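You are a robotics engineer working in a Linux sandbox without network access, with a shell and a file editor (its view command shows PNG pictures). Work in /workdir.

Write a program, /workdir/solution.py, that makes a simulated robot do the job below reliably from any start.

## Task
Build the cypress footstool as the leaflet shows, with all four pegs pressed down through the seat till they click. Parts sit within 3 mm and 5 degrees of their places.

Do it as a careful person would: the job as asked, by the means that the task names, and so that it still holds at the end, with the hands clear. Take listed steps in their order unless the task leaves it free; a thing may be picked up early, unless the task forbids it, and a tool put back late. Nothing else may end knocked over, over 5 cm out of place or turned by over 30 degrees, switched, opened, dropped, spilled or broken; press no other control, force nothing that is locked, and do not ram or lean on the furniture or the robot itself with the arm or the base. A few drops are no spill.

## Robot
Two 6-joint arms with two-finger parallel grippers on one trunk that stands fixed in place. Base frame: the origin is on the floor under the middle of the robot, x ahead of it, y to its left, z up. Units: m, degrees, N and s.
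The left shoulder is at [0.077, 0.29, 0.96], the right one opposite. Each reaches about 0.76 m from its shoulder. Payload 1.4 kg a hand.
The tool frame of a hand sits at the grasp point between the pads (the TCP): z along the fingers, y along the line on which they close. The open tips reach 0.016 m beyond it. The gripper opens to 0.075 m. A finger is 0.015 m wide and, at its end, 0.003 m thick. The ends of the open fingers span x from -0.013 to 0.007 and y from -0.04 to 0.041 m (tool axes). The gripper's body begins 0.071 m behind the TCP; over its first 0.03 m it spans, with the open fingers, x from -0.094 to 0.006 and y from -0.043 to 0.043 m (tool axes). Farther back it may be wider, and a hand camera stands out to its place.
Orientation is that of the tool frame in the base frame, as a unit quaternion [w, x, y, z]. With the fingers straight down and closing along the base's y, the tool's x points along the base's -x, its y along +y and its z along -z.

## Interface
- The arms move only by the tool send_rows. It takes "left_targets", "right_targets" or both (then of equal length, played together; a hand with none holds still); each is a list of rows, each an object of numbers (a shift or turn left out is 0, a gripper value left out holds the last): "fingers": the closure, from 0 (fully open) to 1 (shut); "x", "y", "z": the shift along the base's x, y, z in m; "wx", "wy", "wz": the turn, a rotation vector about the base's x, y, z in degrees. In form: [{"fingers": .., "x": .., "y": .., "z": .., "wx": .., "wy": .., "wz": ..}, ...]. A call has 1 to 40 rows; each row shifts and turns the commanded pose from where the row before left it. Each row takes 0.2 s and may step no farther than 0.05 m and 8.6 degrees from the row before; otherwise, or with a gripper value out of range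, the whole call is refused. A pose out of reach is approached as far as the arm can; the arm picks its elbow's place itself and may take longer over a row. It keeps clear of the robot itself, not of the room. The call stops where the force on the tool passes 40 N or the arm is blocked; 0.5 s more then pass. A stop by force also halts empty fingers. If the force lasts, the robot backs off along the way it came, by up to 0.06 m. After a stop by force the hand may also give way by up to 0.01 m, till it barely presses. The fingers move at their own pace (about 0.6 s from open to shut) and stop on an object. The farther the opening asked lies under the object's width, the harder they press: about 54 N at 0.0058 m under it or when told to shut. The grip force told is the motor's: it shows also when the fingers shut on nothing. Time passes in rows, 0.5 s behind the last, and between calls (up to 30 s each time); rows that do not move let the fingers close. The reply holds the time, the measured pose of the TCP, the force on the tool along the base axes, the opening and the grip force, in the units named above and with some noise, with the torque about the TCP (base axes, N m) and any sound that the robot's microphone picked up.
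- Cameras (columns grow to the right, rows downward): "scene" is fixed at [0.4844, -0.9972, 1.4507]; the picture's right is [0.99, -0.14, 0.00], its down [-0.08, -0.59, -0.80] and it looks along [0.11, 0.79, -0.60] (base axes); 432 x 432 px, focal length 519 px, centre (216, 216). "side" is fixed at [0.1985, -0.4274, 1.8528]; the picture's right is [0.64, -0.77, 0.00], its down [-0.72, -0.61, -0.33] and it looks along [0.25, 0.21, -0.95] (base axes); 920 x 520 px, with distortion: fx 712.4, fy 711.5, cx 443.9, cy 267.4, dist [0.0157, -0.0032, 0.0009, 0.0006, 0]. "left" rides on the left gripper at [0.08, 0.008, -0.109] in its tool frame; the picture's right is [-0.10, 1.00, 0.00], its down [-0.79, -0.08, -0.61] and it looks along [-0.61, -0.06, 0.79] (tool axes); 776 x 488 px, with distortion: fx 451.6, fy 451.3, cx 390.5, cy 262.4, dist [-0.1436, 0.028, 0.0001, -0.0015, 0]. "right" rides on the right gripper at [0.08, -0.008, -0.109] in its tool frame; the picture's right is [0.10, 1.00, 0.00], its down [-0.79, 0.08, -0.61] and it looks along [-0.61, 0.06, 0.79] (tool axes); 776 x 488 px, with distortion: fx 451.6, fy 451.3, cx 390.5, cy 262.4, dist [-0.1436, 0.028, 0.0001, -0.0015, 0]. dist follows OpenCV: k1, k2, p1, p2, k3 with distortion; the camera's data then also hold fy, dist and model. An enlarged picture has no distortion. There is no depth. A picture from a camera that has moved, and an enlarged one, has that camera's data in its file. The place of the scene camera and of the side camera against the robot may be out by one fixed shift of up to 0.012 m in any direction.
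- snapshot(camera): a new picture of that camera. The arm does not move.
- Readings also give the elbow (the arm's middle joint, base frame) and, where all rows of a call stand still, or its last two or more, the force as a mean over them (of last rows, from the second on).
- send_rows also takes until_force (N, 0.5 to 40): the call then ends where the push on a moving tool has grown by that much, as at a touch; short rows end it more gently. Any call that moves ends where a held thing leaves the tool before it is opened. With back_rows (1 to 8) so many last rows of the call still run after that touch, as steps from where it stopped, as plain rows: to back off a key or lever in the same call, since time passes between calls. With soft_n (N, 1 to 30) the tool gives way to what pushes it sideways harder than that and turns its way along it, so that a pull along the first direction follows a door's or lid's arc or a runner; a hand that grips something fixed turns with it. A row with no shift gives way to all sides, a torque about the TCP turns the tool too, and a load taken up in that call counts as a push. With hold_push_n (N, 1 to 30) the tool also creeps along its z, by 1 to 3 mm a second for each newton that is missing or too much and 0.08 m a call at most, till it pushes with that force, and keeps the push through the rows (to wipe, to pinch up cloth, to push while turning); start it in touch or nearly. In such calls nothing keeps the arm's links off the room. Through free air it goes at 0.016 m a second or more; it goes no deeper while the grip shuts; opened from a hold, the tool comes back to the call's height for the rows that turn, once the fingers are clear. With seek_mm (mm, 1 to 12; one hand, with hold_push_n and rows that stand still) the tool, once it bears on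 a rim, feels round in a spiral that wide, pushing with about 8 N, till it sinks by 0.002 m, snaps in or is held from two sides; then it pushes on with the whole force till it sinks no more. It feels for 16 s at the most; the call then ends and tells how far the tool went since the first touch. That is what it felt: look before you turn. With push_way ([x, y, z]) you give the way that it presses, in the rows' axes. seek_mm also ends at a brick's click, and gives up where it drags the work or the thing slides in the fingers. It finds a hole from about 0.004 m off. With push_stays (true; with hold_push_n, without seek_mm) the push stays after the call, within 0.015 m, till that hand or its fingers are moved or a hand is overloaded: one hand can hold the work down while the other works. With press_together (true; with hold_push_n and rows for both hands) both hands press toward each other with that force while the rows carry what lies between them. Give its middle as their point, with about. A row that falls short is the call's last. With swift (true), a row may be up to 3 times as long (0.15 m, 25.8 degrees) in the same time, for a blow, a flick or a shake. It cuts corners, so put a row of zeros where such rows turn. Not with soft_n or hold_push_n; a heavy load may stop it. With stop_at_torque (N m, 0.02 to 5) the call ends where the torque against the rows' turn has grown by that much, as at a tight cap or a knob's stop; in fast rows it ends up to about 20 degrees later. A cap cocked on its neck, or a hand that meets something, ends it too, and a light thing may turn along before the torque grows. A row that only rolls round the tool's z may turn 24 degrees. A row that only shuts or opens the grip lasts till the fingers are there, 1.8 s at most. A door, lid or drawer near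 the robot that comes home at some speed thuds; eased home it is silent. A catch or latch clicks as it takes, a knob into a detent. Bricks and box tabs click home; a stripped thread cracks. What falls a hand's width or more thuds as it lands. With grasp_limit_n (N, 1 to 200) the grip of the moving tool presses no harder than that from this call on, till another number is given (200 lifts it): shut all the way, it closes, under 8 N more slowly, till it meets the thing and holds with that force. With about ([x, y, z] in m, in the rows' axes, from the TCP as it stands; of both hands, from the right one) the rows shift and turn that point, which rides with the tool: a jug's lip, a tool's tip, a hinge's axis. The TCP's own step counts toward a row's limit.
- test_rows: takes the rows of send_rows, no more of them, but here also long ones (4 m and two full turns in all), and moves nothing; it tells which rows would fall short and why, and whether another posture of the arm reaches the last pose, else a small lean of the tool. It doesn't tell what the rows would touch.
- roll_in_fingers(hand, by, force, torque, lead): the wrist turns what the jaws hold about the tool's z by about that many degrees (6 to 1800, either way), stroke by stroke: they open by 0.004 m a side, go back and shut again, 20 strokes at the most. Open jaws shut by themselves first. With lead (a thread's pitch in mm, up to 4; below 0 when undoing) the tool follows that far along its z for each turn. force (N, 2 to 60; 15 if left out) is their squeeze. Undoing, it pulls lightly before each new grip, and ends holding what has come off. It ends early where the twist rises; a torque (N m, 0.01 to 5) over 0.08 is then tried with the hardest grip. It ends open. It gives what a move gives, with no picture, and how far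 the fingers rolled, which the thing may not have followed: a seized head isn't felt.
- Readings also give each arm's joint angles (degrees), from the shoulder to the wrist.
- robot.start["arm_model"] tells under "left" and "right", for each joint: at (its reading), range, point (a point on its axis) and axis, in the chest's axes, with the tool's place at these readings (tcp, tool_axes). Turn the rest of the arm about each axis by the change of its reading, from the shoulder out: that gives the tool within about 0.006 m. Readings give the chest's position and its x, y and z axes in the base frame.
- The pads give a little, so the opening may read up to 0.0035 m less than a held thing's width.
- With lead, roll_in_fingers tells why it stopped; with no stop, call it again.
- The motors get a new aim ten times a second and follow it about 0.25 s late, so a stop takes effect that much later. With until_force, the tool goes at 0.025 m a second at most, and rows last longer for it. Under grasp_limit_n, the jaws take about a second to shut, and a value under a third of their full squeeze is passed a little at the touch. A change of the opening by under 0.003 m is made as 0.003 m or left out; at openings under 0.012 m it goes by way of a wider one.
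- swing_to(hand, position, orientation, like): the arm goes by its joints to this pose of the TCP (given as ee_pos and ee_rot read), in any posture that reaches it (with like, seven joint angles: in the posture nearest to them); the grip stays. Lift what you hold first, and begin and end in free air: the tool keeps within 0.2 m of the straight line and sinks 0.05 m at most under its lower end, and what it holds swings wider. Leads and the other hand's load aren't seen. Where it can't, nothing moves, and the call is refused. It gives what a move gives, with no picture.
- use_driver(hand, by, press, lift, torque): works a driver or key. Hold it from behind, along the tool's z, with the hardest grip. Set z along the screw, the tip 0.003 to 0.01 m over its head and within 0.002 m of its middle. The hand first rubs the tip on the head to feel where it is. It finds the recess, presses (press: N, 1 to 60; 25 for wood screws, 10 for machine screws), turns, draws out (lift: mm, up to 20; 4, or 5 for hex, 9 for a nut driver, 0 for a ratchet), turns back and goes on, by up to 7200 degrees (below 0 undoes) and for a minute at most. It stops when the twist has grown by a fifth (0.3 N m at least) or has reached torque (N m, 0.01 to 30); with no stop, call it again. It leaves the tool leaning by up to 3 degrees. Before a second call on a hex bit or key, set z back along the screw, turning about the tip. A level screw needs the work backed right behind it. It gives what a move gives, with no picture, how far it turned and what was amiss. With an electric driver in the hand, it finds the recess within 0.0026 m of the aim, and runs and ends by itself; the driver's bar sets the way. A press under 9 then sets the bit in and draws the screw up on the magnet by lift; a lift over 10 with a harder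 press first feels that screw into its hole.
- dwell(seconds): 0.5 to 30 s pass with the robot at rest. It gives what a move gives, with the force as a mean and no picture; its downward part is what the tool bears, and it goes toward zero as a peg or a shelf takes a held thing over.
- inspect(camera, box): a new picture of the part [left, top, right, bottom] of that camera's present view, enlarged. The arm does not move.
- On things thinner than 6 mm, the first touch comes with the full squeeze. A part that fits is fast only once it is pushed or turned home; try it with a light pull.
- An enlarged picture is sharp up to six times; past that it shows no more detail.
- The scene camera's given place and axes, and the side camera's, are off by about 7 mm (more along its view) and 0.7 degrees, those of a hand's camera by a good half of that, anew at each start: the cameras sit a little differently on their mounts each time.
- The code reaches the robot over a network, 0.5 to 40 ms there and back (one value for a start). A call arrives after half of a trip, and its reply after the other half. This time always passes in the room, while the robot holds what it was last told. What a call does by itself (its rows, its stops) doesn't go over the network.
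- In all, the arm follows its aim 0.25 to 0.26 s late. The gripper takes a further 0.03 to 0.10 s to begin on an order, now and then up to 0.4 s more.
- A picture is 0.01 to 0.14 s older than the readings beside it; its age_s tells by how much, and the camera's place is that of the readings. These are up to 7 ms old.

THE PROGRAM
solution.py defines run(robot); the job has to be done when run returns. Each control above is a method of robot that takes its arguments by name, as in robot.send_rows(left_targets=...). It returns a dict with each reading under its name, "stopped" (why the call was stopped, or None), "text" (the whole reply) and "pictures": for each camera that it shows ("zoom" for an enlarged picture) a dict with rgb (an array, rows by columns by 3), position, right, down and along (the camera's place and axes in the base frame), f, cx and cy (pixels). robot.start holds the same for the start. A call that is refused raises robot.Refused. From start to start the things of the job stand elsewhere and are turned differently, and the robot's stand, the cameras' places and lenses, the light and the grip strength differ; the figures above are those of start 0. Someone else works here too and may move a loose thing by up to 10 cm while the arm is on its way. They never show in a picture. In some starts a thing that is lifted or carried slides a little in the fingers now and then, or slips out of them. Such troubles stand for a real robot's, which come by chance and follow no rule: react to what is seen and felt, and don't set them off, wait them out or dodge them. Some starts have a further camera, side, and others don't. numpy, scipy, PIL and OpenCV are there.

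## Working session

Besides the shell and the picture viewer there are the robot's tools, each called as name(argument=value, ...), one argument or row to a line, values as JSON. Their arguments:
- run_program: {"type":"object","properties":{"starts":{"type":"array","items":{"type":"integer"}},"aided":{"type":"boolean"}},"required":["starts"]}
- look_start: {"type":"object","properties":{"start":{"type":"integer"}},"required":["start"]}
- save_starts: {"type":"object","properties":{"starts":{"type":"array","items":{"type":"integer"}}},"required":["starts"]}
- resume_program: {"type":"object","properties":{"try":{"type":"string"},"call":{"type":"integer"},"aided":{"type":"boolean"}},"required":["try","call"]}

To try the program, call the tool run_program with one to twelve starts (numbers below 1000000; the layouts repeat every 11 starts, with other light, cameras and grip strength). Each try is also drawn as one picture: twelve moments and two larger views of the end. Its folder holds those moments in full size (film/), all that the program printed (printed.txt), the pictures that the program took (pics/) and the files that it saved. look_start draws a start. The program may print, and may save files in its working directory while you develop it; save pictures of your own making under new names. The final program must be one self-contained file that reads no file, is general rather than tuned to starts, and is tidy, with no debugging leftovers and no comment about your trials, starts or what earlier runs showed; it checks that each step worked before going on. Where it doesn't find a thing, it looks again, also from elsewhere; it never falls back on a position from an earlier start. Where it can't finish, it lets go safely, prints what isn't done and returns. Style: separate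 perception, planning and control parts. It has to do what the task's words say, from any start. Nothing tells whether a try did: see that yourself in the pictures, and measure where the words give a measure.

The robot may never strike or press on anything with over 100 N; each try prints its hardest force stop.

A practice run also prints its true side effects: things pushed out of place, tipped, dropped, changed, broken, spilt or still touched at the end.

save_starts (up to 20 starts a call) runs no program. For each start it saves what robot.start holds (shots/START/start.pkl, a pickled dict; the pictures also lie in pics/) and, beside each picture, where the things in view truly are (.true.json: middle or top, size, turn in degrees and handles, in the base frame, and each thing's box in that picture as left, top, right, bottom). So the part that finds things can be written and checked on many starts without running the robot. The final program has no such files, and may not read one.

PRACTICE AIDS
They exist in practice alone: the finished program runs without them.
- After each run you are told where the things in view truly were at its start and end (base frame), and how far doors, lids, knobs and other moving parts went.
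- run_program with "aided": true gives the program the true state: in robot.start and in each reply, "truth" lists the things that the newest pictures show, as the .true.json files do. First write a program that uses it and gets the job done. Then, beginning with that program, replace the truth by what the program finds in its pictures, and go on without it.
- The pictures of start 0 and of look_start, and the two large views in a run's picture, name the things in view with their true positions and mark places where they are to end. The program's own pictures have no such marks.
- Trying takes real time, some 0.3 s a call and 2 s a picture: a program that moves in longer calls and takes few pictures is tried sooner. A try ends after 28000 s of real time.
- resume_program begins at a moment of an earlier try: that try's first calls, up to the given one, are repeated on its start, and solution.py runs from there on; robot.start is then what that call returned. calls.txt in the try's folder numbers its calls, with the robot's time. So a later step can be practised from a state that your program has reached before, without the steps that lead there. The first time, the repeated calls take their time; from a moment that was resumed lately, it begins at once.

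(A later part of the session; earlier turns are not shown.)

```bash
cd /workdir; cat src/f_world.py; cat dev/debug.py
```

```text
# ======================================================================================
# Perception, third part: keeping track of where everything is.
# ======================================================================================

KIT = {SEAT: 1, LEG: 2, BLOCK: 1, RAIL: 1, PEG: 4}
FALLEN = {LEG: [pose(turn(Y, 90)), pose(turn(X, 90))], RAIL: [pose(turn(X, 90))]}
PERCHED = {SEAT: [shift(z=LEG_HIGH - GROOVE_DEEP / 2)],  # how a board may have landed on the legs
           RAIL: [RAIL_PLACE, shift(z=LEG_HIGH - LEG_NOTCH_DEEP), shift(z=LEG_HIGH), levelled(RAIL, *FALLEN[RAIL], LEG_HIGH)]}
FRESH, RELEASED, SURVEYED, SETTLED = 0.008, 0.003, 0.0015, 0.0004  # how far off a body's place may be
MOVED = 0.02  # a body that fits only this far from its place has been moved, perhaps between two pictures
SEEN = 0.55  # the support from which a body counts as seen


@dataclass
class Support:
    """For each view of a body, the share of its edge samples that lie on the picture's edges, and their number."""

    shares: np.ndarray
    counts: np.ndarray

    @property
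    def share(self):
        return self.shares @ self.counts / self.counts.sum()

    @property
    def is_firm(self):
        """Whether the views bear the body out together, and none of them clearly speaks against it."""
        return min(self.share, (self.shares + 0.25 + 10 / self.counts).min()) >= SEEN


class Camera:
    """A camera that rides on an arm, or stands fixed if arm is None."""

    def __init__(self, name, picture, arm=None):
        self.name, self.arm = name, arm
        self.size = np.array(picture["rgb"].shape[1::-1])
        self.f, self.centre = picture["f"], np.array([picture["cx"], picture["cy"]])
        self.bulge = picture["dist"][:2] if picture.get("dist") is not None else (0, 0)
        if arm is None:
            self.frame, self.mount, self.doubt = Frame(camera_pose(picture)), np.eye(4), spread(0.008, 0.6)
        else:
            self.frame, self.mount = arm.tool, inverse(arm.reading) @ camera_pose(picture)

    @property
    def pose(self):
        return self.frame.pose @ self.mount

    def calibrate(self, pictures):
        """Finds where a hand's camera truly sits, from its view of the open fingers."""
        mount, fingers = Frame(self.mount), Body(Fingers(self.arm.opening), np.eye(4))
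        views = [View(picture, mount) for picture in pictures]
        fit = Fit(views, [Tie(mount, self.mount, spread(0.003, 0.3))])
        for view in views:
            fit.align(view, [fingers])
        if fit.support()[0] > SEEN:
            self.mount = mount.pose

    def box_around(self, points):
        """The part of the picture that holds these points; None if most of them lie outside it."""
        local = carry(inverse(self.pose), points)
        flat = local[:, :2] / np.maximum(local[:, 2:], 1e-3)
        square = np.minimum((flat ** 2).sum(1, keepdims=True), 2)
        pixels = flat * (1 + self.bulge[0] * square + self.bulge[1] * square ** 2) * self.f + self.centre
        if ((pixels > 0) & (pixels < self.size)).all(1).mean() < 0.5:
            return None
        low, high = pixels.min(0).clip(0), np.minimum(pixels.max(0), self.size)
        half = self.size / 2 * np.clip(((high - low + 12) / self.size).max(), 1 / 6, 1)
        middle = ((low + high) / 2).clip(half, self.size - half)
        return np.rint(np.r_[middle - half, middle + half]).astype(int).tolist()

    def blank(self, box):
        """An empty picture with about the geometry that this part of the view will have, once enlarged."""
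        scale = self.size[0] / (box[2] - box[0])
        cx, cy = (self.centre - box[:2]) * scale
        return {"rgb": np.zeros((*self.size[::-1], 3), np.uint8), "f": self.f * scale, "cx": cx, "cy": cy}


class Eyes:
    """Takes pictures, and fits the bodies, the tools and the cameras to them."""

    def __init__(self, robot, arms):
        self.robot, self.arms = robot, arms
        pictures = robot.start["pictures"]
        self.fixed = [Camera(name, pictures[name]) for name in ("side", "scene") if name in pictures]
        self.on_hand = {arm: Camera(arm.hand, pictures[arm.hand], arm) for arm in arms}
        self.kit, self.bodies, self.doubts = dict(KIT), [], {}
        self.weeded = []  # bodies that were no longer seen at their poses
        self.table = self.leaflet = None

    def all(self, shape):
        return [body for body in self.bodies if body.shape is shape]

    def solids(self):
        return self.bodies + [self.leaflet] * (self.leaflet is not None)

    def add(self, body, metres):
        self.bodies.append(body)
        self.doubts[body] = metres

    def retire(self, body):
        """Stops looking for a body, which has become a part of another."""
        self.bodies.remove(body)
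        self.kit[body.shape] -= 1

    def unsure(self, body, metres):
        self.doubts[body] = max(self.doubts[body], metres)

    def picture(self, camera):
        return self.robot.snapshot(camera=camera.name)["pictures"][camera.name]

    def view(self, camera, picture=None):
        view = View(picture or self.picture(camera), camera.frame, camera.mount)
        view.camera = camera
        for arm in self.arms:
            *links, tool = arm.links()
            lumps = finger_lumps(arm.opening) + palm_lumps(arm.opening)
            view.palms.append(carry(tool, (-0.045, 0, -0.06)))
            margin = 0.0015
            if arm is not camera.arm:
                margin += 2 * math.sqrt(np.trace(arm.tool_doubt()[:3, :3]) / 3)
                lumps += MOTOR_LUMPS + CAMERA_LUMPS
                for link, corners in ARM_LUMPS.items():
                    view.cover(carry(links[link], corners.reshape(-1, 3)), 0.014)
            for corners in lumps:
                view.cover(carry(tool, corners.reshape(-1, 3)), min(margin, 0.012))
        return view

    def close_views(self, arm, bodies, points, count):
        """Enlarged views of some points, from the cameras off this arm that show the most of these bodies."""
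        options = []
        for camera in [*self.on_hand.values(), *self.fixed]:
            if camera.arm is not arm and (box := camera.box_around(points)):
                trial = self.view(camera, camera.blank(box))
                fewest = min(len(s.points) if (s := sight(trial, body, self.solids())) else 0 for body in bodies)
                sharpness = min(trial.f / norm(camera.pose[:3, 3] - points.mean(0)), 3000)
                options += [(math.sqrt(fewest) * sharpness, camera, box)] * (fewest > 0)
        return [self.view(camera, self.robot.inspect(camera=camera.name, box=box)["pictures"]["zoom"])
                for _, camera, box in sorted(options, key=lambda option: -option[0])[:count]]

    def _body_tie(self, body):
        metres = self.doubts[body]
        for arm in self.arms:
            if arm.load is body:
                return Tie(body, arm.in_hand, spread((metres, 0.0003, metres), (0.7, 1000 * metres, 0.7), arm.tool.pose), arm.tool)
        degrees = metres * 50 / body.shape.radius
        if body.floor is None:
            return Tie(body, body.pose, spread(metres, min(degrees, 3.0)))
        tilt = 0.3 if body.shape is PEG else 0.05
        return Tie(body, levelled(body.shape, body.pose, body.floor), spread((metres, metres, 0.0001), (tilt, tilt, degrees)))

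    def track(self, views, focus=()):
        """Fits all that these views show; gives, for each such body, how well they bear it out."""
        loads = [arm.load for arm in self.arms if arm.load is not None]
        arms = [arm for arm in self.arms if arm.load is not None or any(view.camera.arm is arm for view in views)]
        cameras = [camera for camera in self.fixed if any(view.camera is camera for view in views)]
        bodies = [body for body in self.bodies if body in loads or any(sight(view, body) for view in views)]
        before = {body: body.pose for body in bodies}
        ties = [Tie(arm.tool, arm.tool.pose, arm.tool_doubt()) for arm in arms] + [self._body_tie(body) for body in bodies]
        ties += [Tie(camera.frame, camera.frame.pose, camera.doubt + (not loads) * spread(0.0003, 0.02)) for camera in cameras]
        fit = Fit(views, ties, self.solids())
        tallies = {}
        for view in views:
            for body, (share, expected) in self._align(fit, view, bodies, loads, focus).items():
                if expected > 0:
                    tallies.setdefault(body, []).append((share, expected))
        for arm in arms:
            if arm.load is not None:
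                arm.in_hand = inverse(arm.tool.pose) @ arm.load.pose
            arm.learn(arm.tool.pose, fit.doubt(arm.tool))
        for camera in cameras:
            camera.doubt = fit.doubt(camera.frame)
        for body in set(bodies) - set(loads):
            if fit.chosen(None, [body]):
                self.doubts[body] = np.clip(0.5 * self.doubts[body], SETTLED, SURVEYED)
            else:
                body.pose = before[body]
        return {body: Support(*np.transpose(tally)) for body, tally in tallies.items()}

    def find_again(self, views, focus):
        """Tracks, and starts afresh with a wider range if some of the focus fit badly; gives the ones that still do."""
        frames = [*self.bodies, *(camera.frame for camera in self.fixed), *(arm.tool for arm in self.arms)]
        before = [(thing, dict(vars(thing))) for thing in [*frames, *self.fixed, *self.arms]]
        places = {body: body.middle for body in focus if all(body is not arm.load for arm in self.arms)}
        unseen = []
        for order in (views, views[:1] + views[:0:-1]):
            supports = self.track(order, focus)
            unseen = [body for body in focus if (not supports[body].is_firm if body in supports else body in unseen)
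                      or norm(body.middle - places.get(body, body.middle)) > MOVED]
            if not unseen:
                break
            for thing, state in before:
                vars(thing).update(state)
            for body in unseen:
                self.unsure(body, FRESH)
        return unseen

    @staticmethod
    def _align(fit, view, bodies, loads, focus):
        """Lays the bodies on one view, and keeps in the fit those that it bears out."""
        resting = [body for body in bodies if body not in loads]
        own_load = view.camera.arm is not None and view.camera.arm.load is not None
        supports = {}
        for group in (loads, resting) if own_load else (resting, loads):
            if not group:
                continue
            fit.align(view, group)
            for body in group:
                if body in focus and len(group) > 1 and fit.support([view], [body])[0] < 0.7:
                    fit.align(view, [body])
                share, expected = fit.support([view], [body])
                ends_share, ends_expected = fit.support([view], [body], ends_only=True)
                supports[body] = min(share, ends_share + 0.15 + 1 / max(ends_expected, 1)), expected
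            poor = [body for body in group if supports[body][0] < 0.45 and fit.chosen([view], [body])]
            if poor:
                fit.drop([view], poor)
                fit.step()
                fit.step()
        return supports

    def misplaced(self, views, trusted=()):
        """The bodies that are not where the views should show them."""
        loose = [body for body in self.bodies if body not in trusted]
        supports = self.track(views, loose) if self.bodies else {}
        return [body for body in loose if body in supports and supports[body].share < 0.45 and supports[body].counts.sum() > 8]

    def missing(self):
        return [shape for shape, count in self.kit.items() for _ in range(count - len(self.all(shape)))]

    def take_stock(self, views, trusted=()):
        """Checks the known bodies against some views, and searches these for the others."""
        self._weed(views, trusted)
        boards = [shape for shape in self.kit if shape is not PEG]
        for shapes, guess in ((boards, self._standing), ([PEG], self._standing), (boards + [PEG], self._standing),
                              (FALLEN, self._fallen), ([SEAT], self._perched), ([RAIL], self._perched)):
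            count = len(self.bodies)
            for k, view in enumerate(views):
                wanted = [shape for shape in shapes if shape in self.missing()]
                untried = self.table is None and PEG not in shapes
                if wanted and self.bodies and untried:
                    self.track([view])
                for shape in wanted:
                    self._adopt(guess(shape, view), view, views[:k + 1] if untried else views)
            if len(self.bodies) > count:
                self._recall(self.bodies[-1])
                self._weed(views, trusted)
        if self.table is None and self.bodies:
            self.track(views)
            self.table = find_table(views, self.bodies)
            self.leaflet = find_leaflet(views, self.table)

    def _weed(self, views, trusted):
        poses = {body: body.pose for body in self.bodies}
        for body in self.misplaced(views, trusted):
            body.pose = poses[body]
            self.bodies.remove(body)
            self.weeded.append(body)

    def _recall(self, found):
        """Takes back the boards that seemed gone only because a seat had landed over them."""
        for body in self.weeded[::-1] if found.shape is SEAT and found.floor is None else []:
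            if body.shape in set(self.missing()) - {PEG} and norm((body.middle - found.middle)[:2]) < SEAT.radius:
                self.weeded.remove(body)
                self.bodies.append(body)

    def _resting(self, shape, view, rests, floor):
        return [Body(shape, guess, floor) for rest in rests for guess in top_face_guesses(view, shape, rest, self.kit[shape] + 2)]

    def _fallen(self, shape, view):
        return self._resting(shape, view, [levelled(shape, rest, 0.0) for rest in FALLEN[shape]], TABLE)

    def _perched(self, shape, view):
        legs = [body for body in self.bodies + self.weeded if body.shape is LEG and body.pose[2, 2] > 0.99]
        return [body for body in self._resting(shape, view, PERCHED[shape], None)
                if any(norm((body.middle - leg.middle)[:2]) < shape.radius for leg in legs)]

    def _standing(self, shape, view):
        """Bodies of one shape that a view may show: boards the right way up on the table, or pegs on it or on the seat."""
        if shape is not PEG:
            return self._resting(shape, view, [np.eye(4)], TABLE)
        guesses = [Body(PEG, guess) for guess in peg_guesses(view, TABLE)]
        for top in self.all(SEAT) + self.all(STOOL):
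            floor = top.corners[:, 2].max()
            guesses += [Body(PEG, guess, floor) for guess in peg_guesses(view, floor)
                        if (np.abs(carry(inverse(top.pose), guess[:3, 3])[:2]) < top.shape.high[:2]).all()]
        return guesses + [Body(PEG, standing_peg(stool.pose @ hole, PEG_LOOSE), None) for stool in self.all(STOOL) for hole in HOLE_PLACES]

    def _adopt(self, guesses, view, witnesses):
        """Takes on those guesses that the witnesses bear out, as far as bodies are missing."""
        found = []
        for body in guesses:
            if not self._is_taken(body, view):
                slack = (0.004, 0.5) if len(witnesses) == 1 or body.floor is None else (0.001, 0.2)
                sideways = 0.001 if body.floor is None and body.shape is PEG else 0.005
                doubt = spread((sideways, sideways, slack[0]), (slack[1], slack[1], 0.3 / body.shape.radius))
                fit = Fit(witnesses, [Tie(body, body.pose, doubt)], self.solids())
                share, expected = fit.refine([view], [body], (4, 3)).refine(witnesses, [body], (4, 2.5)).support()
                found.append(((share - 0.5) * math.sqrt(expected), body))
        for score, body in sorted(found, key=lambda entry: -entry[0]):
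            if score > (0.4 if body.shape is PEG else 0.8) and body.shape in self.missing() and not self._is_taken(body, view):
                self.add(body, SURVEYED if body.floor is None else FRESH)

    def _is_taken(self, body, view):
        """Whether a body would stand partly inside one that is known, or is a known peg seen in another way."""
        eye = view.pose[:3, 3]
        if body.shape is PEG and any(norm(np.cross(unit(body.middle - eye), peg.middle - eye)) < 0.007 for peg in self.all(PEG)):
            return True
        inner = body.shape.middle + (body.shape.corners - body.shape.middle) * np.linspace(0, 0.7, 5)[:, None, None]
        points = carry(body.pose, inner.reshape(-1, 3))
        for other in self.all(PEG) if body.floor is None else self.solids():
            local = carry(inverse(other.pose), points)[:, None]
            boxes = other.shape.boxes if body.shape is PEG else np.array([(other.shape.low, other.shape.high)])
            if ((local > boxes[:, 0]) & (local < boxes[:, 1])).all(2).any():
                return True
        return False
# ---- development harness: logs, checkpoints; never part of the final program
import pickle, io, os, time, traceback
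SHARED = dict(LEG=LEG, RAIL=RAIL, SEAT=SEAT, BLOCK=BLOCK, PEG=PEG, STOOL=STOOL)
PLACES = LEG_PLACES + HOLE_PLACES + [RAIL_PLACE, SEAT_PLACE]
class Dbg: call = 0; job = None; log = None; truth = None; clock = 0; shot = {}
def say(*a):
    if Dbg.log: print(*a, file=Dbg.log, flush=True)
    else: print(*a)
def f_(v, k=1, d=1): return '[' + ' '.join('%.*f' % (d, x * k) for x in v) + ']'
def fp(T): return '%s y%.1f t%.1f' % (f_(T[:3, 3], 1000), yaw_of(T), angle_between(T[:3, 2], Z))
def plain(o, memo):
    """Object graph -> plain data, so that it loads under changed code."""
    if isinstance(o, Spy): return ('robot',)
    for k, v in SHARED.items():
        if o is v: return ('shape', k)
    for k, v in enumerate(PLACES):
        if o is v: return ('place', k)
    if isinstance(o, Planner): return ('planner',)
    if isinstance(o, (list, set, tuple)): return (type(o).__name__, [plain(x, memo) for x in o])
    if isinstance(o, dict): return ('dict', [(plain(k, memo), plain(v, memo)) for k, v in o.items()])
    if globals().get(type(o).__name__) is type(o) and hasattr(o, '__dict__'):
        if id(o) in memo: return ('ref', id(o))
        memo[id(o)] = o
        return ('obj', id(o), type(o).__name__, [(k, plain(v, memo)) for k, v in vars(o).items()])
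    return ('val', o)
def unplain(p, robot, memo):
    k = p[0]
    if k == 'robot': return robot
    if k == 'shape': return SHARED[p[1]]
    if k == 'place': return PLACES[p[1]]
    if k == 'planner': return None
    if k in ('list', 'set', 'tuple'): return {'list': list, 'set': set, 'tuple': tuple}[k](unplain(x, robot, memo) for x in p[1])
    if k == 'dict': return {unplain(a, robot, memo): unplain(b, robot, memo) for a, b in p[1]}
    if k == 'ref': return memo[p[1]]
    if k == 'obj':
        o = memo[p[1]] = object.__new__(globals()[p[2]])
        for name, v in p[3]: setattr(o, name, unplain(v, robot, memo))
        return o
    return p[1]
def save_state(name, extra=None):
    os.makedirs('ck', exist_ok=True)
    pickle.dump(plain((Dbg.job, extra), {}), open('ck/%s.pkl' % name, 'wb'))
def load_state(path, robot):
    job, extra = unplain(pickle.load(open(path, 'rb')), robot, {})
    for a in job.arms:
        if not hasattr(a, 'failures'): a.failures = a.barred
    if not hasattr(job, 'working'): job.working = None
    if not hasattr(job.eyes, 'weeded'): job.eyes.weeded = []
    if job.progress and not hasattr(job.progress, 'attempts'): job.progress.attempts = {}
    if job.eyes.leaflet: job.eyes.leaflet.shape.__class__ = Leaflet
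    if job.eyes.table is not None: job.planner = Planner(job.arms, job.eyes.table)
    return job, extra
class Spy:
    def __init__(s, robot): s._r = robot; s.start = robot.start; s.Refused = robot.Refused
    def __getattr__(s, name):
        def call(**kw):
            r = getattr(s._r, name)(**kw); Dbg.call += 1; Dbg.clock = r.get('clock', Dbg.clock)
            if 'truth' in r and r['pictures']: Dbg.truth = r['truth']
            for p in r['pictures'].values(): p['call'] = Dbg.call
            if name in ('snapshot', 'inspect'): return r
            hand = next((h for h in SIDES if h + '_targets' in kw), None); line = '%d %.0fs %s' % (Dbg.call, Dbg.clock, name)
            if hand:
                rows = kw[hand + '_targets']; tot = np.array([[w.get(k, 0) for k in ('x', 'y', 'z', 'wx', 'wy', 'wz')] for w in rows]).sum(0)
                arm = next(a for a in Dbg.job.arms if a.hand == hand); now = np.array(r[hand + '_ee_pos'])
                line = '%d %.0fs %s n%d cmd%s %.1fd got%s F%s w%.1f g%.0f %s' % (Dbg.call, Dbg.clock, hand[0], len(rows), f_(tot[:3], 1000), norm(tot[3:]), f_(now - arm.reading[:3, 3], 1000),
                        f_(r[hand + '_contact_force'], 1, 0), r[hand + '_width'] * 1000, r[hand + '_finger_force'], {k: v for k, v in kw.items() if 'targets' not in k} or '')
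            known = ('clock', 'left_', 'right_', 'chest ', 'truth', 'left joints', 'right joints')
            more = [l for l in r['text'].splitlines() if not l.startswith(known + ('stopped',))]
            say('  ', line, 'STOP ' + str(r['stopped']).replace('the force on the tool changed by as much as was asked; the commanded pose now lies on the row\'s line, as far along as the tool got', 'touch')[8:] if r['stopped'] else '', ' | '.join(more)[:300], [k for k in r if not k.startswith(known) and k not in ('stopped', 'text', 'pictures')] or '')
            return r
        return call
def truth_error(body):
    best = None
    for t in Dbg.truth or []:
        if NAMES[body.shape] in t['name']:
            d = body.middle - t['centre']
            if best is None or norm(d) < norm(best[0]): best = d, t
    return best
_view, _track = Eyes.view, Eyes.track
def view(self, camera, picture=None):
    picture = picture or self.picture(camera); v = _view(self, camera, picture); v.call = picture.get('call'); return v
def track(self, views, focus=(), *more, **kw):
    if Dbg.log: save_state('look%d' % Dbg.call, ([(v.camera, v.call) for v in views], list(focus), more, kw))
    before = {b: b.pose for b in self.bodies}; tools = [a.tool.pose for a in self.arms]; sig = {a: np.sqrt(np.diag(a.tool_doubt())[:3]) for a in self.arms}; t0 = time.process_time()
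    out = _track(self, views, focus, *more, **kw)
    text = []
    for b, sup in out.items():
        share, n = sup.share, sup.counts.sum()
        if b not in focus and share > 0.7: continue
        d, a = difference(before[b], b.pose)
        text.append('%s%s %.2f/%d' % (NAMES[b.shape][0].upper() if b in focus else NAMES[b.shape][0], '*' * any(x.load is b for x in self.arms), share, n) + ('!' if b in focus and share >= SEEN and not sup.is_firm else '') + (' d%s %.1f' % (f_(d, 1000), norm(a)) if b in focus and len(focus) < 4 and norm(d) > 3e-4 else ''))
    say(' look', Dbg.call, ''.join(v.camera.name[0] if v.camera.arm else v.camera.name[1] for v in views), '%.1fs' % (time.process_time() - t0), ' '.join(text), 'tool',
        *['%s%s %.1f s%s' % (a.hand[0], f_(difference(t, a.tool.pose)[0], 1000), distance(t, a.tool.pose)[1], f_(sig[a], 1000, 0)) for a, t in zip(self.arms, tools) if distance(t, a.tool.pose)[0] > 5e-4])
    return out
Eyes.view, Eyes.track = view, track
def traced(cls, name, describe=lambda *a, **k: ''):
    inner = getattr(cls, name)
    def outer(self, *a, **k):
        say(name, *[x.hand if isinstance(x, Arm) else NAMES[x.shape] + ' ' + fp(x.pose) if isinstance(x, Body) else '' for x in a], describe(self, *a, **k))
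        return inner(self, *a, **k)
    setattr(cls, name, outer)
for _n in ('park', 'take', 'let_go', 'put_down', 'fit_in', 'press', 'drag', 'shove', 'withdraw'):
    if hasattr(Hands, _n): traced(Hands, _n)
for _n in ('survey', 'search'): traced(Job, _n)
_step, _review, _note = Job.step, Job.review, Job.note
def step(self):
    save_state('move%d' % Dbg.call); s = self.progress
    say('== step at call', Dbg.call, '%.0fs' % Dbg.clock, time.strftime('%H:%M:%S'))
    if Dbg.call >= globals().get('LAST_CALL', 1e9) or (s and len(s.built) >= globals().get('LAST_BUILT', 9)): raise SystemExit
    return _step(self)
def review(self):
    try: _review(self)
    finally:
        s = self.progress
        if s:
            back = inverse(s.site); near = [(b, p) for b in self.eyes.bodies + [b for b in s.built if b not in self.eyes.bodies and not s.pressed] for sh, p in [(LEG, LEG_PLACES[0]), (LEG, LEG_PLACES[1]), (RAIL, RAIL_PLACE), (SEAT, SEAT_PLACE)] if b.shape is sh and norm(b.pose[:3, 3] - (s.site @ p)[:3, 3]) < 0.02]
            say('= site', fp(s.site), 'built', len(s.built), *[NAMES[b.shape] + fp(inverse(p) @ back @ facing_like(b.pose, s.site)) for b, p in near], {k: round(float(peg_depth(p, s.holes()[k])) * 1000, 1) for k, p in s.filling(self.eyes.all(PEG)).items()} or '', s.pressed or '', [NAMES[m] for m in self.eyes.missing()] or '')
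def note(self, trouble):
    say('!! TROUBLE at', Dbg.call, trouble, '<', *[f.name for f in traceback.extract_tb(trouble.__traceback__)[2:] if f.name not in ('outer', 'step')])
    if self.troubles >= globals().get('LAST_TROUBLE', 99): raise SystemExit
    _note(self, trouble)
Job.step, Job.review, Job.note = step, review, note
_init = Job.__init__
def init(self, robot): Dbg.job = self; _init(self, robot)
Job.__init__ = init
_run = run
def run(robot):
    Dbg.log = open('log.txt', 'w'); spy = Spy(robot); Dbg.call = 0
    try:
        if 'RESUME' in globals():
            Dbg.call = int(RESUME.rstrip('.pkl').split('move')[-1]); job, _ = load_state(RESUME, spy); Dbg.job = job
            globals().get('resumed', lambda job: None)(job); Job.__new__ = lambda cls, robot: job; Job.__init__ = lambda *a: None; _run(spy)
        else: _run(spy)
    except SystemExit: pass
    except Exception:
        say(traceback.format_exc()); print(traceback.format_exc()[-400:])
    print('calls', Dbg.call, 'clock', Dbg.clock)
```

```bash
cd /workdir; cat dev/log.sh; grep -n "TROUBLE" runs/021_start*/log.txt | cut -c1-190
```

```text
#!/bin/bash
# dev/log.sh RUNDIR [from-pattern]
grep -v "^  File\|^    [a-z~^]\|^          " /workdir/runs/$1/log.txt | sed "s/the commanded pose.*//; s/\['stopped in row.*//; s/np.float64//g; s/'until_force'/uf/; s/stops so far.*//" | cut -c1-${W:-230}
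runs/021_start57/log.txt:292:!! TROUBLE at 276 the right arm finds no free way < put_down bring approach travel
runs/021_start60/log.txt:23:!! TROUBLE at 14 the rail is not where it was expected < take grasp look
runs/021_start60/log.txt:240:!! TROUBLE at 220 the left arm was stopped: stopped in row 3 (left hand): the force on the tool changed by as much as was asked; the commanded pose now lies on t
runs/021_start60/log.txt:262:!! TROUBLE at 236 the left arm was stopped: stopped in row 3 (left hand): the force on the tool changed by as much as was asked; the commanded pose now lies on t
runs/021_start60/log.txt:281:!! TROUBLE at 249 the left arm was stopped: stopped in row 3 (left hand): the force on the tool changed by as much as was asked; the commanded pose now lies on t
runs/021_start60/log.txt:301:!! TROUBLE at 263 the left arm was stopped: stopped in row 3 (left hand): the force on the tool changed by as much as was asked; the commanded pose now lies on t
runs/021_start60/log.txt:323:!! TROUBLE at 279 the left arm was stopped: stopped in row 2 (left hand): the force on the tool changed by as much as was asked; the commanded pose now lies on t
runs/021_start60/log.txt:345:!! TROUBLE at 295 the left arm was stopped: stopped in row 3 (left hand): the force on the tool changed by as much as was asked; the commanded pose now lies on t
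runs/021_start60/log.txt:364:!! TROUBLE at 308 the left arm was stopped: stopped in row 3 (left hand): the force on the tool changed by as much as was asked; the commanded pose now lies on t
runs/021_start60/log.txt:386:!! TROUBLE at 324 the left arm was stopped: stopped in row 2 (left hand): the force on the tool passed its limit at 46 N (the readings are from after the stop); 
runs/021_start60/log.txt:405:!! TROUBLE at 337 the left arm was stopped: stopped in row 3 (left hand): the force on the tool changed by as much as was asked; the commanded pose now lies on t
runs/021_start60/log.txt:424:!! TROUBLE at 350 the left arm was stopped: stopped in row 2 (left hand): the force on the tool changed by as much as was asked; the commanded pose now lies on t
runs/021_start60/log.txt:443:!! TROUBLE at 363 the left arm was stopped: stopped in row 3 (left hand): the force on the tool changed by as much as was asked; the commanded pose now lies on t
runs/021_start60/log.txt:465:!! TROUBLE at 379 the left arm was stopped: stopped in row 2 (left hand): the force on the tool changed by as much as was asked; the commanded pose now lies on t
runs/021_start61/log.txt:370:!! TROUBLE at 360 a peg did not click < press
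runs/021_start61/log.txt:402:!! TROUBLE at 387 a peg did not click < press
runs/021_start61/log.txt:435:!! TROUBLE at 415 a peg did not click < press
runs/021_start61/log.txt:466:!! TROUBLE at 441 a peg did not click < press
runs/021_start61/log.txt:498:!! TROUBLE at 468 a peg did not click < press
runs/021_start62/log.txt:229:!! TROUBLE at 224 the seat does not go in < fit_in
runs/021_start63/log.txt:122:!! TROUBLE at 116 the seat slipped out of the fingers < fit_in bring approach travel follow send
runs/021_start63/log.txt:214:!! TROUBLE at 204 the fingers did not shut on the peg < take grasp
runs/021_start63/log.txt:379:!! TROUBLE at 352 the peg slipped out of the fingers < fit_in bring approach travel follow send
runs/021_start65/log.txt:168:!! TROUBLE at 157 the peg slipped out of the fingers < fit_in bring approach travel follow send
runs/021_start66/log.txt:276:!! TROUBLE at 262 the peg is not where it was expected < fit_in line_up look
runs/021_start66/log.txt:421:!! TROUBLE at 394 a peg did not click < press
runs/021_start66/log.txt:455:!! TROUBLE at 423 a peg did not click < press
runs/021_start66/log.txt:493:!! TROUBLE at 456 a peg did not click < press
runs/021_start66/log.txt:531:!! TROUBLE at 489 a peg did not click < press
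runs/021_start66/log.txt:566:!! TROUBLE at 519 a peg did not click < press
runs/021_start66/log.txt:601:!! TROUBLE at 549 a peg did not click < press
runs/021_start66/log.txt:652:!! TROUBLE at 595 a peg did not click < press
runs/021_start66/log.txt:700:!! TROUBLE at 638 a peg did not click < press
runs/021_start66/log.txt:733:!! TROUBLE at 666 a peg did not click < press
runs/021_start66/log.txt:769:!! TROUBLE at 697 a peg did not click < press
runs/021_start66/log.txt:820:!! TROUBLE at 743 a peg did not click < press
runs/021_start66/log.txt:862:!! TROUBLE at 780 a peg did not click < press
```

```bash
cd /workdir; W=200 dev/log.sh 021_start61 | sed -n 322,372p; echo ......; W=200 dev/log.sh 021_start61 | sed -n 498,540p
```

```text
   307 399s l n1 cmd[0.0 0.0 0.0] 0.0d got[0.1 -0.4 -0.1] F[-1 0 2] w10.4 g54 {'grasp_limit_n': 200}   
   308 400s l n2 cmd[-0.1 -0.0 25.1] 0.0d got[-0.1 0.6 22.1] F[0 0 -2] w10.4 g54    
fit_in left   
   309 409s l n40 cmd[-77.4 -337.5 166.0] 116.0d got[-76.9 -337.6 168.6] F[-0 2 -1] w10.4 g54    
   310 410s l n2 cmd[12.9 -7.4 0.3] 5.0d got[12.7 -7.7 -0.1] F[0 1 -0] w10.4 g53    
 look 313 lrc 1.3s P* 0.96/50 d[1.2 -0.1 -10.2] 2.1 S 0.85/918 d[0.6 0.4 0.1] 0.4 tool l[0.1 -0.9 -3.2] 1.2 s[3 4 5] r[-0.6 0.4 -0.1] 0.1 s[1 1 0]
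   314 412s l n1 cmd[0.9 -0.3 -9.5] 3.5d got[0.7 -1.7 -7.9] F[0 -1 -0] w10.4 g54    
   315 413s l n1 cmd[0.1 0.8 -1.1] 0.2d got[0.8 1.4 -2.7] F[-0 -2 0] w10.3 g54    
 look 318 lrc 1.0s P* 0.85/54 d[-0.1 0.1 -0.8] 0.5 S 0.83/841 tool
   319 415s l n1 cmd[-0.6 -0.2 0.4] 0.7d got[-1.8 0.1 -0.4] F[-0 -0 1] w10.3 g54    
   320 416s l n1 cmd[0.7 -0.2 0.4] 0.2d got[0.5 -0.3 0.3] F[0 1 -1] w10.3 g54    
   321 417s l n1 cmd[0.4 -0.0 0.3] 0.2d got[1.1 -0.3 1.0] F[-1 1 0] w10.3 g54    
   322 418s l n6 cmd[0.1 -0.1 -10.7] 0.0d got[0.8 1.1 -6.9] F[-3 -1 3] w10.3 g54 {uf: 8}   
   323 421s l n9 cmd[0.0 -0.1 -8.1] 0.0d got[1.9 0.0 -1.9] F[-4 1 6] w10.4 g54 {uf: 8}   
   324 421s l n1 cmd[-0.0 0.1 8.1] 0.0d got[-1.0 -0.1 -0.6] F[0 0 0] w10.3 g53    
   325 422s l n1 cmd[0.6 0.1 5.2] 1.0d got[0.0 -0.6 2.9] F[-0 -0 0] w10.3 g54    
   326 423s l n1 cmd[-2.1 -0.2 6.3] 0.8d got[-2.2 0.5 6.5] F[0 1 -1] w10.3 g54    
 look 329 lrc 1.0s P* 0.94/50 d[-0.0 0.9 -0.1] 2.9 S 0.82/847 d[0.7 -0.2 -0.0] 0.3 tool l[0.9 1.0 -1.2] 0.3 s[2 2 3]
   330 425s l n1 cmd[0.3 -2.2 -1.0] 2.8d got[0.0 -2.9 0.4] F[0 1 -1] w10.3 g54    
   331 426s l n1 cmd[0.2 0.5 -1.0] 0.2d got[0.0 0.5 -2.1] F[1 -0 1] w10.3 g54    
 look 334 lrc 1.1s P* 0.94/49 d[0.3 0.4 -0.3] 0.9 S 0.83/837 tool l[0.3 0.4 0.1] 0.1 s[1 2 2]
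   335 428s l n1 cmd[-0.2 -0.1 -0.6] 1.3d got[0.1 -0.3 -0.2] F[1 -1 1] w10.3 g54    
   336 430s l n6 cmd[0.1 -0.1 -10.5] 0.0d got[-0.5 0.4 -10.1] F[0 1 2] w10.3 g54 {uf: 8}   
   337 431s l n5 cmd[0.0 -0.1 -4.8] 0.0d got[-0.1 0.1 -4.6] F[-1 -1 1] w10.3 g54 {uf: 8}   
let_go left  
   338 432s l n1 cmd[0.0 0.0 0.0] 0.0d got[0.0 0.0 0.3] F[-0 -1 -0] w32.2 g0    
   339 434s l n4 cmd[-35.4 -8.9 31.1] 0.4d got[-33.5 -9.5 29.2] F[-1 2 0] w32.2 g0    
 look 342 lri 0.9s P 0.87/49 d[-0.4 0.8 0.3] 3.7 S 0.79/1079 tool l[0.9 0.5 -2.1] 0.5 s[3 3 4]
== step at call 342 434s 18:34:08
= site [459.7 24.9 740.0] y75.1 t0.0 built 4 {1: 22.1} {2, 3} 
park left    
   343 440s l n20 cmd[-112.8 357.8 114.0] 135.5d got[-113.1 358.6 114.8] F[-1 1 0] w75.0 g0    
press   stool [459.7 24.9 740.0] y75.1 t0.0 
   344 443s r n11 cmd[161.1 248.3 -54.3] 50.6d got[160.7 247.8 -53.2] F[-1 -0 -0] w0.0 g43    
 look 345 r 0.4s S 0.83/307 d[0.1 -0.5 -0.0] 0.0 tool r[1.3 1.4 0.2] 0.5 s[4 4 4]
   346 445s r n2 cmd[-0.9 -3.4 -19.0] 1.2d got[-0.3 -2.7 -17.5] F[1 1 5] w0.0 g44 {uf: 20.0}   
 look 347 r 0.7s b 0.51/4 S 0.78/355 tool r[-0.0 0.3 0.5] 0.2 s[2 2 2]
   348 446s r n1 cmd[-0.5 -1.0 -4.1] 0.6d got[-0.1 -0.6 -1.1] F[0 2 13] w0.0 g44    
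   349 447s r n1 cmd[-0.2 -0.2 -1.7] 0.4d got[0.0 0.1 -0.4] F[-1 1 14] w0.0 g44    
   350 448s r n1 cmd[-0.2 -0.3 -1.5] 0.5d got[0.0 -0.2 -0.1] F[-1 1 15] w0.0 g44    
   351 448s r n1 cmd[-0.2 -0.1 -1.4] 0.5d got[-0.4 0.9 -0.3] F[-0 0 16] w0.0 g44    
   352 450s r n4 cmd[-0.6 -0.6 -2.9] 0.5d got[-0.1 -0.2 -0.4] F[-1 -0 21] w0.0 g44    
   353 451s r n4 cmd[-0.7 -0.6 -3.3] 0.5d got[-0.6 -1.6 -2.0] F[-0 0 24] w0.0 g44    
   354 453s r n5 cmd[-0.7 -0.7 -4.9] 0.5d got[-0.7 0.6 -3.0] F[-1 -0 27] w0.0 g44    
   355 454s r n5 cmd[-0.6 -0.5 -5.0] 0.3d got[0.0 -0.6 -2.4] F[-2 0 35] w0.0 g44    
   356 456s r n6 cmd[2.6 2.4 8.3] 1.7d got[0.5 0.6 4.8] F[-2 -0 26] w0.0 g44    
   357 457s r n2 cmd[1.2 0.2 15.9] 0.5d got[1.5 0.9 4.6] F[-2 -2 2] w0.0 g44    
 look 360 rlc 1.3s b 0.47/3 P 0.92/39 d[-0.1 -2.5 2.8] 0.8 S 0.84/812 d[0.3 0.0 0.0] 0.1 tool l[-1.3 0.8 -0.5] 0.6 s[2 2 3] r[0.7 0.7 0.7] 0.2 s[2 3 3]
!! TROUBLE at 360 a peg did not click < press
== step at call 360 457s 18:34:55
withdraw left 
......
!! TROUBLE at 468 a peg did not click < press
== step at call 468 578s 18:38:58
withdraw left 
withdraw right 
   469 581s r n3 cmd[0.2 0.1 40.0] 0.0d got[1.7 -0.6 39.3] F[-3 -2 -1] w0.0 g42   
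survey 
park left   
   470 582s l n5 cmd[19.9 78.3 -60.7] 18.2d got[19.1 76.3 -60.5] F[-0 -1 -0] w75.0 g0   
park right   
   471 585s r n11 cmd[-144.0 -320.6 26.9] 52.2d got[-143.8 -322.5 28.2] F[0 -0 2] w74.7 g0   
 look 475 iclr 0.8s B 0.95/270 P 0.71/8 S 0.92/472 P 0.72/30 tool l[0.7 -1.8 -0.4] 0.4 s[2 2 2] r[2.4 1.8 -0.9] 0.9 s[3 3 3]
= site [460.4 24.7 740.0] y74.9 t0.0 built 4 {1: 19.6} {2, 3} 
park left    
   476 588s l n5 cmd[-21.1 -77.1 61.5] 18.4d got[-22.4 -75.7 60.5] F[0 1 -1] w75.0 g0   
press   stool [460.4 24.7 740.0] y74.9 t0.0 
   477 591s r n11 cmd[144.4 320.8 -49.1] 66.6d got[143.6 322.9 -47.8] F[-2 -1 0] w0.0 g43   
 look 478 r 0.3s S 0.88/336 tool r[2.0 1.0 0.6] 0.5 s[3 4 4]
   479 593s r n2 cmd[-2.0 -1.0 -19.8] 1.1d got[-1.3 -1.3 -20.2] F[1 1 2] w0.0 g44 {uf: 20.0}  
 look 480 r 0.2s S 0.89/326 tool r[0.3 -0.6 -0.2] 0.3 s[2 2 2]
   481 594s r n1 cmd[-0.7 1.0 -1.3] 0.6d got[-0.5 0.4 -0.3] F[0 -0 4] w0.0 g43   
   482 595s r n4 cmd[-0.6 -0.4 -2.9] 0.4d got[-0.7 0.6 -0.9] F[-0 -1 7] w0.0 g44   
   483 596s r n4 cmd[-0.6 -0.4 -3.8] 0.4d got[0.4 -1.2 -1.0] F[0 -0 14] w0.0 g43   
   484 598s r n4 cmd[-0.6 -0.5 -3.9] 0.4d got[0.3 -0.1 -0.5] F[-1 0 19] w0.0 g43   
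   485 599s r n4 cmd[-0.6 -0.5 -3.4] 0.4d got[-0.6 0.2 -0.9] F[-2 -0 23] w0.0 g43   
   486 600s r n4 cmd[-0.7 -0.5 -3.8] 0.4d got[-1.3 -1.0 -2.6] F[-1 -0 26] w0.0 g44   
   487 602s r n5 cmd[-0.6 -0.5 -4.9] 0.3d got[-0.4 -0.5 -3.5] F[-1 -1 29] w0.0 g44   
   488 604s r n5 cmd[-0.5 -0.4 -5.2] 0.3d got[2.2 -0.5 -13.3] F[-0 -0 12] w0.0 g43   heard: snap | 
   489 605s r n5 cmd[2.2 1.6 -3.6] 1.5d got[-0.2 0.9 -1.0] F[-0 -0 18] w0.0 g44   
   490 607s r n6 cmd[2.2 1.6 7.6] 1.3d got[0.0 0.8 1.8] F[1 1 7] w0.0 g44   
   491 608s r n3 cmd[0.6 1.5 35.9] 0.6d got[0.4 3.0 30.6] F[-0 -0 -1] w0.0 g43   
== step at call 491 608s 18:39:51
= site [460.2 24.4 740.0] y75.0 t0.0 built 4  {1, 2, 3} 
park right    
   492 613s r n11 cmd[-161.4 -243.5 59.5] 61.4d got[-159.7 -243.7 61.5] F[1 1 1] w75.0 g0   
 look 494 ir 0.6s B 0.90/80 P 0.75/10 S 0.88/403 d[-0.5 0.3 0.0] 0.5 tool r[-0.6 1.6 -0.8] 0.7 s[3 2 3]
take left peg [425.5 377.9 746.0] y15.2 t90.0  
   495 616s l n10 cmd[197.7 74.1 -272.7] 41.7d got[197.8 75.4 -271.3] F[-2 0 0] w31.9 g0   
 look 496 l 0.3s P 0.97/39 tool l[2.1 -2.6 0.4] 0.5 s[4 4 3]
   497 617s l n1 cmd[-2.4 0.3 -2.6] 0.5d got[-1.6 -0.5 -3.4] F[1 1 0] w31.9 g0   
   498 619s l n2 cmd[-0.8 0.7 -28.2] 0.5d got[-0.6 0.6 -26.8] F[0 -0 1] w31.9 g0 {uf: 20.0}  
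 look 499 l 0.3s P 0.80/39 tool l[0.0 -0.8 0.8] 0.1 s[2 2 2]
   500 620s l n1 cmd[0.1 0.8 -5.1] 0.6d got[0.3 0.9 -5.1] F[-0 1 0] w31.9 g0   
   501 621s l n8 cmd[-0.0 -0.0 -8.0] 0.0d got[-0.2 -0.8 -0.4] F[-0 -1 1] w31.9 g0 {uf: 8} STOP in row 5 (left hand): touch 
```

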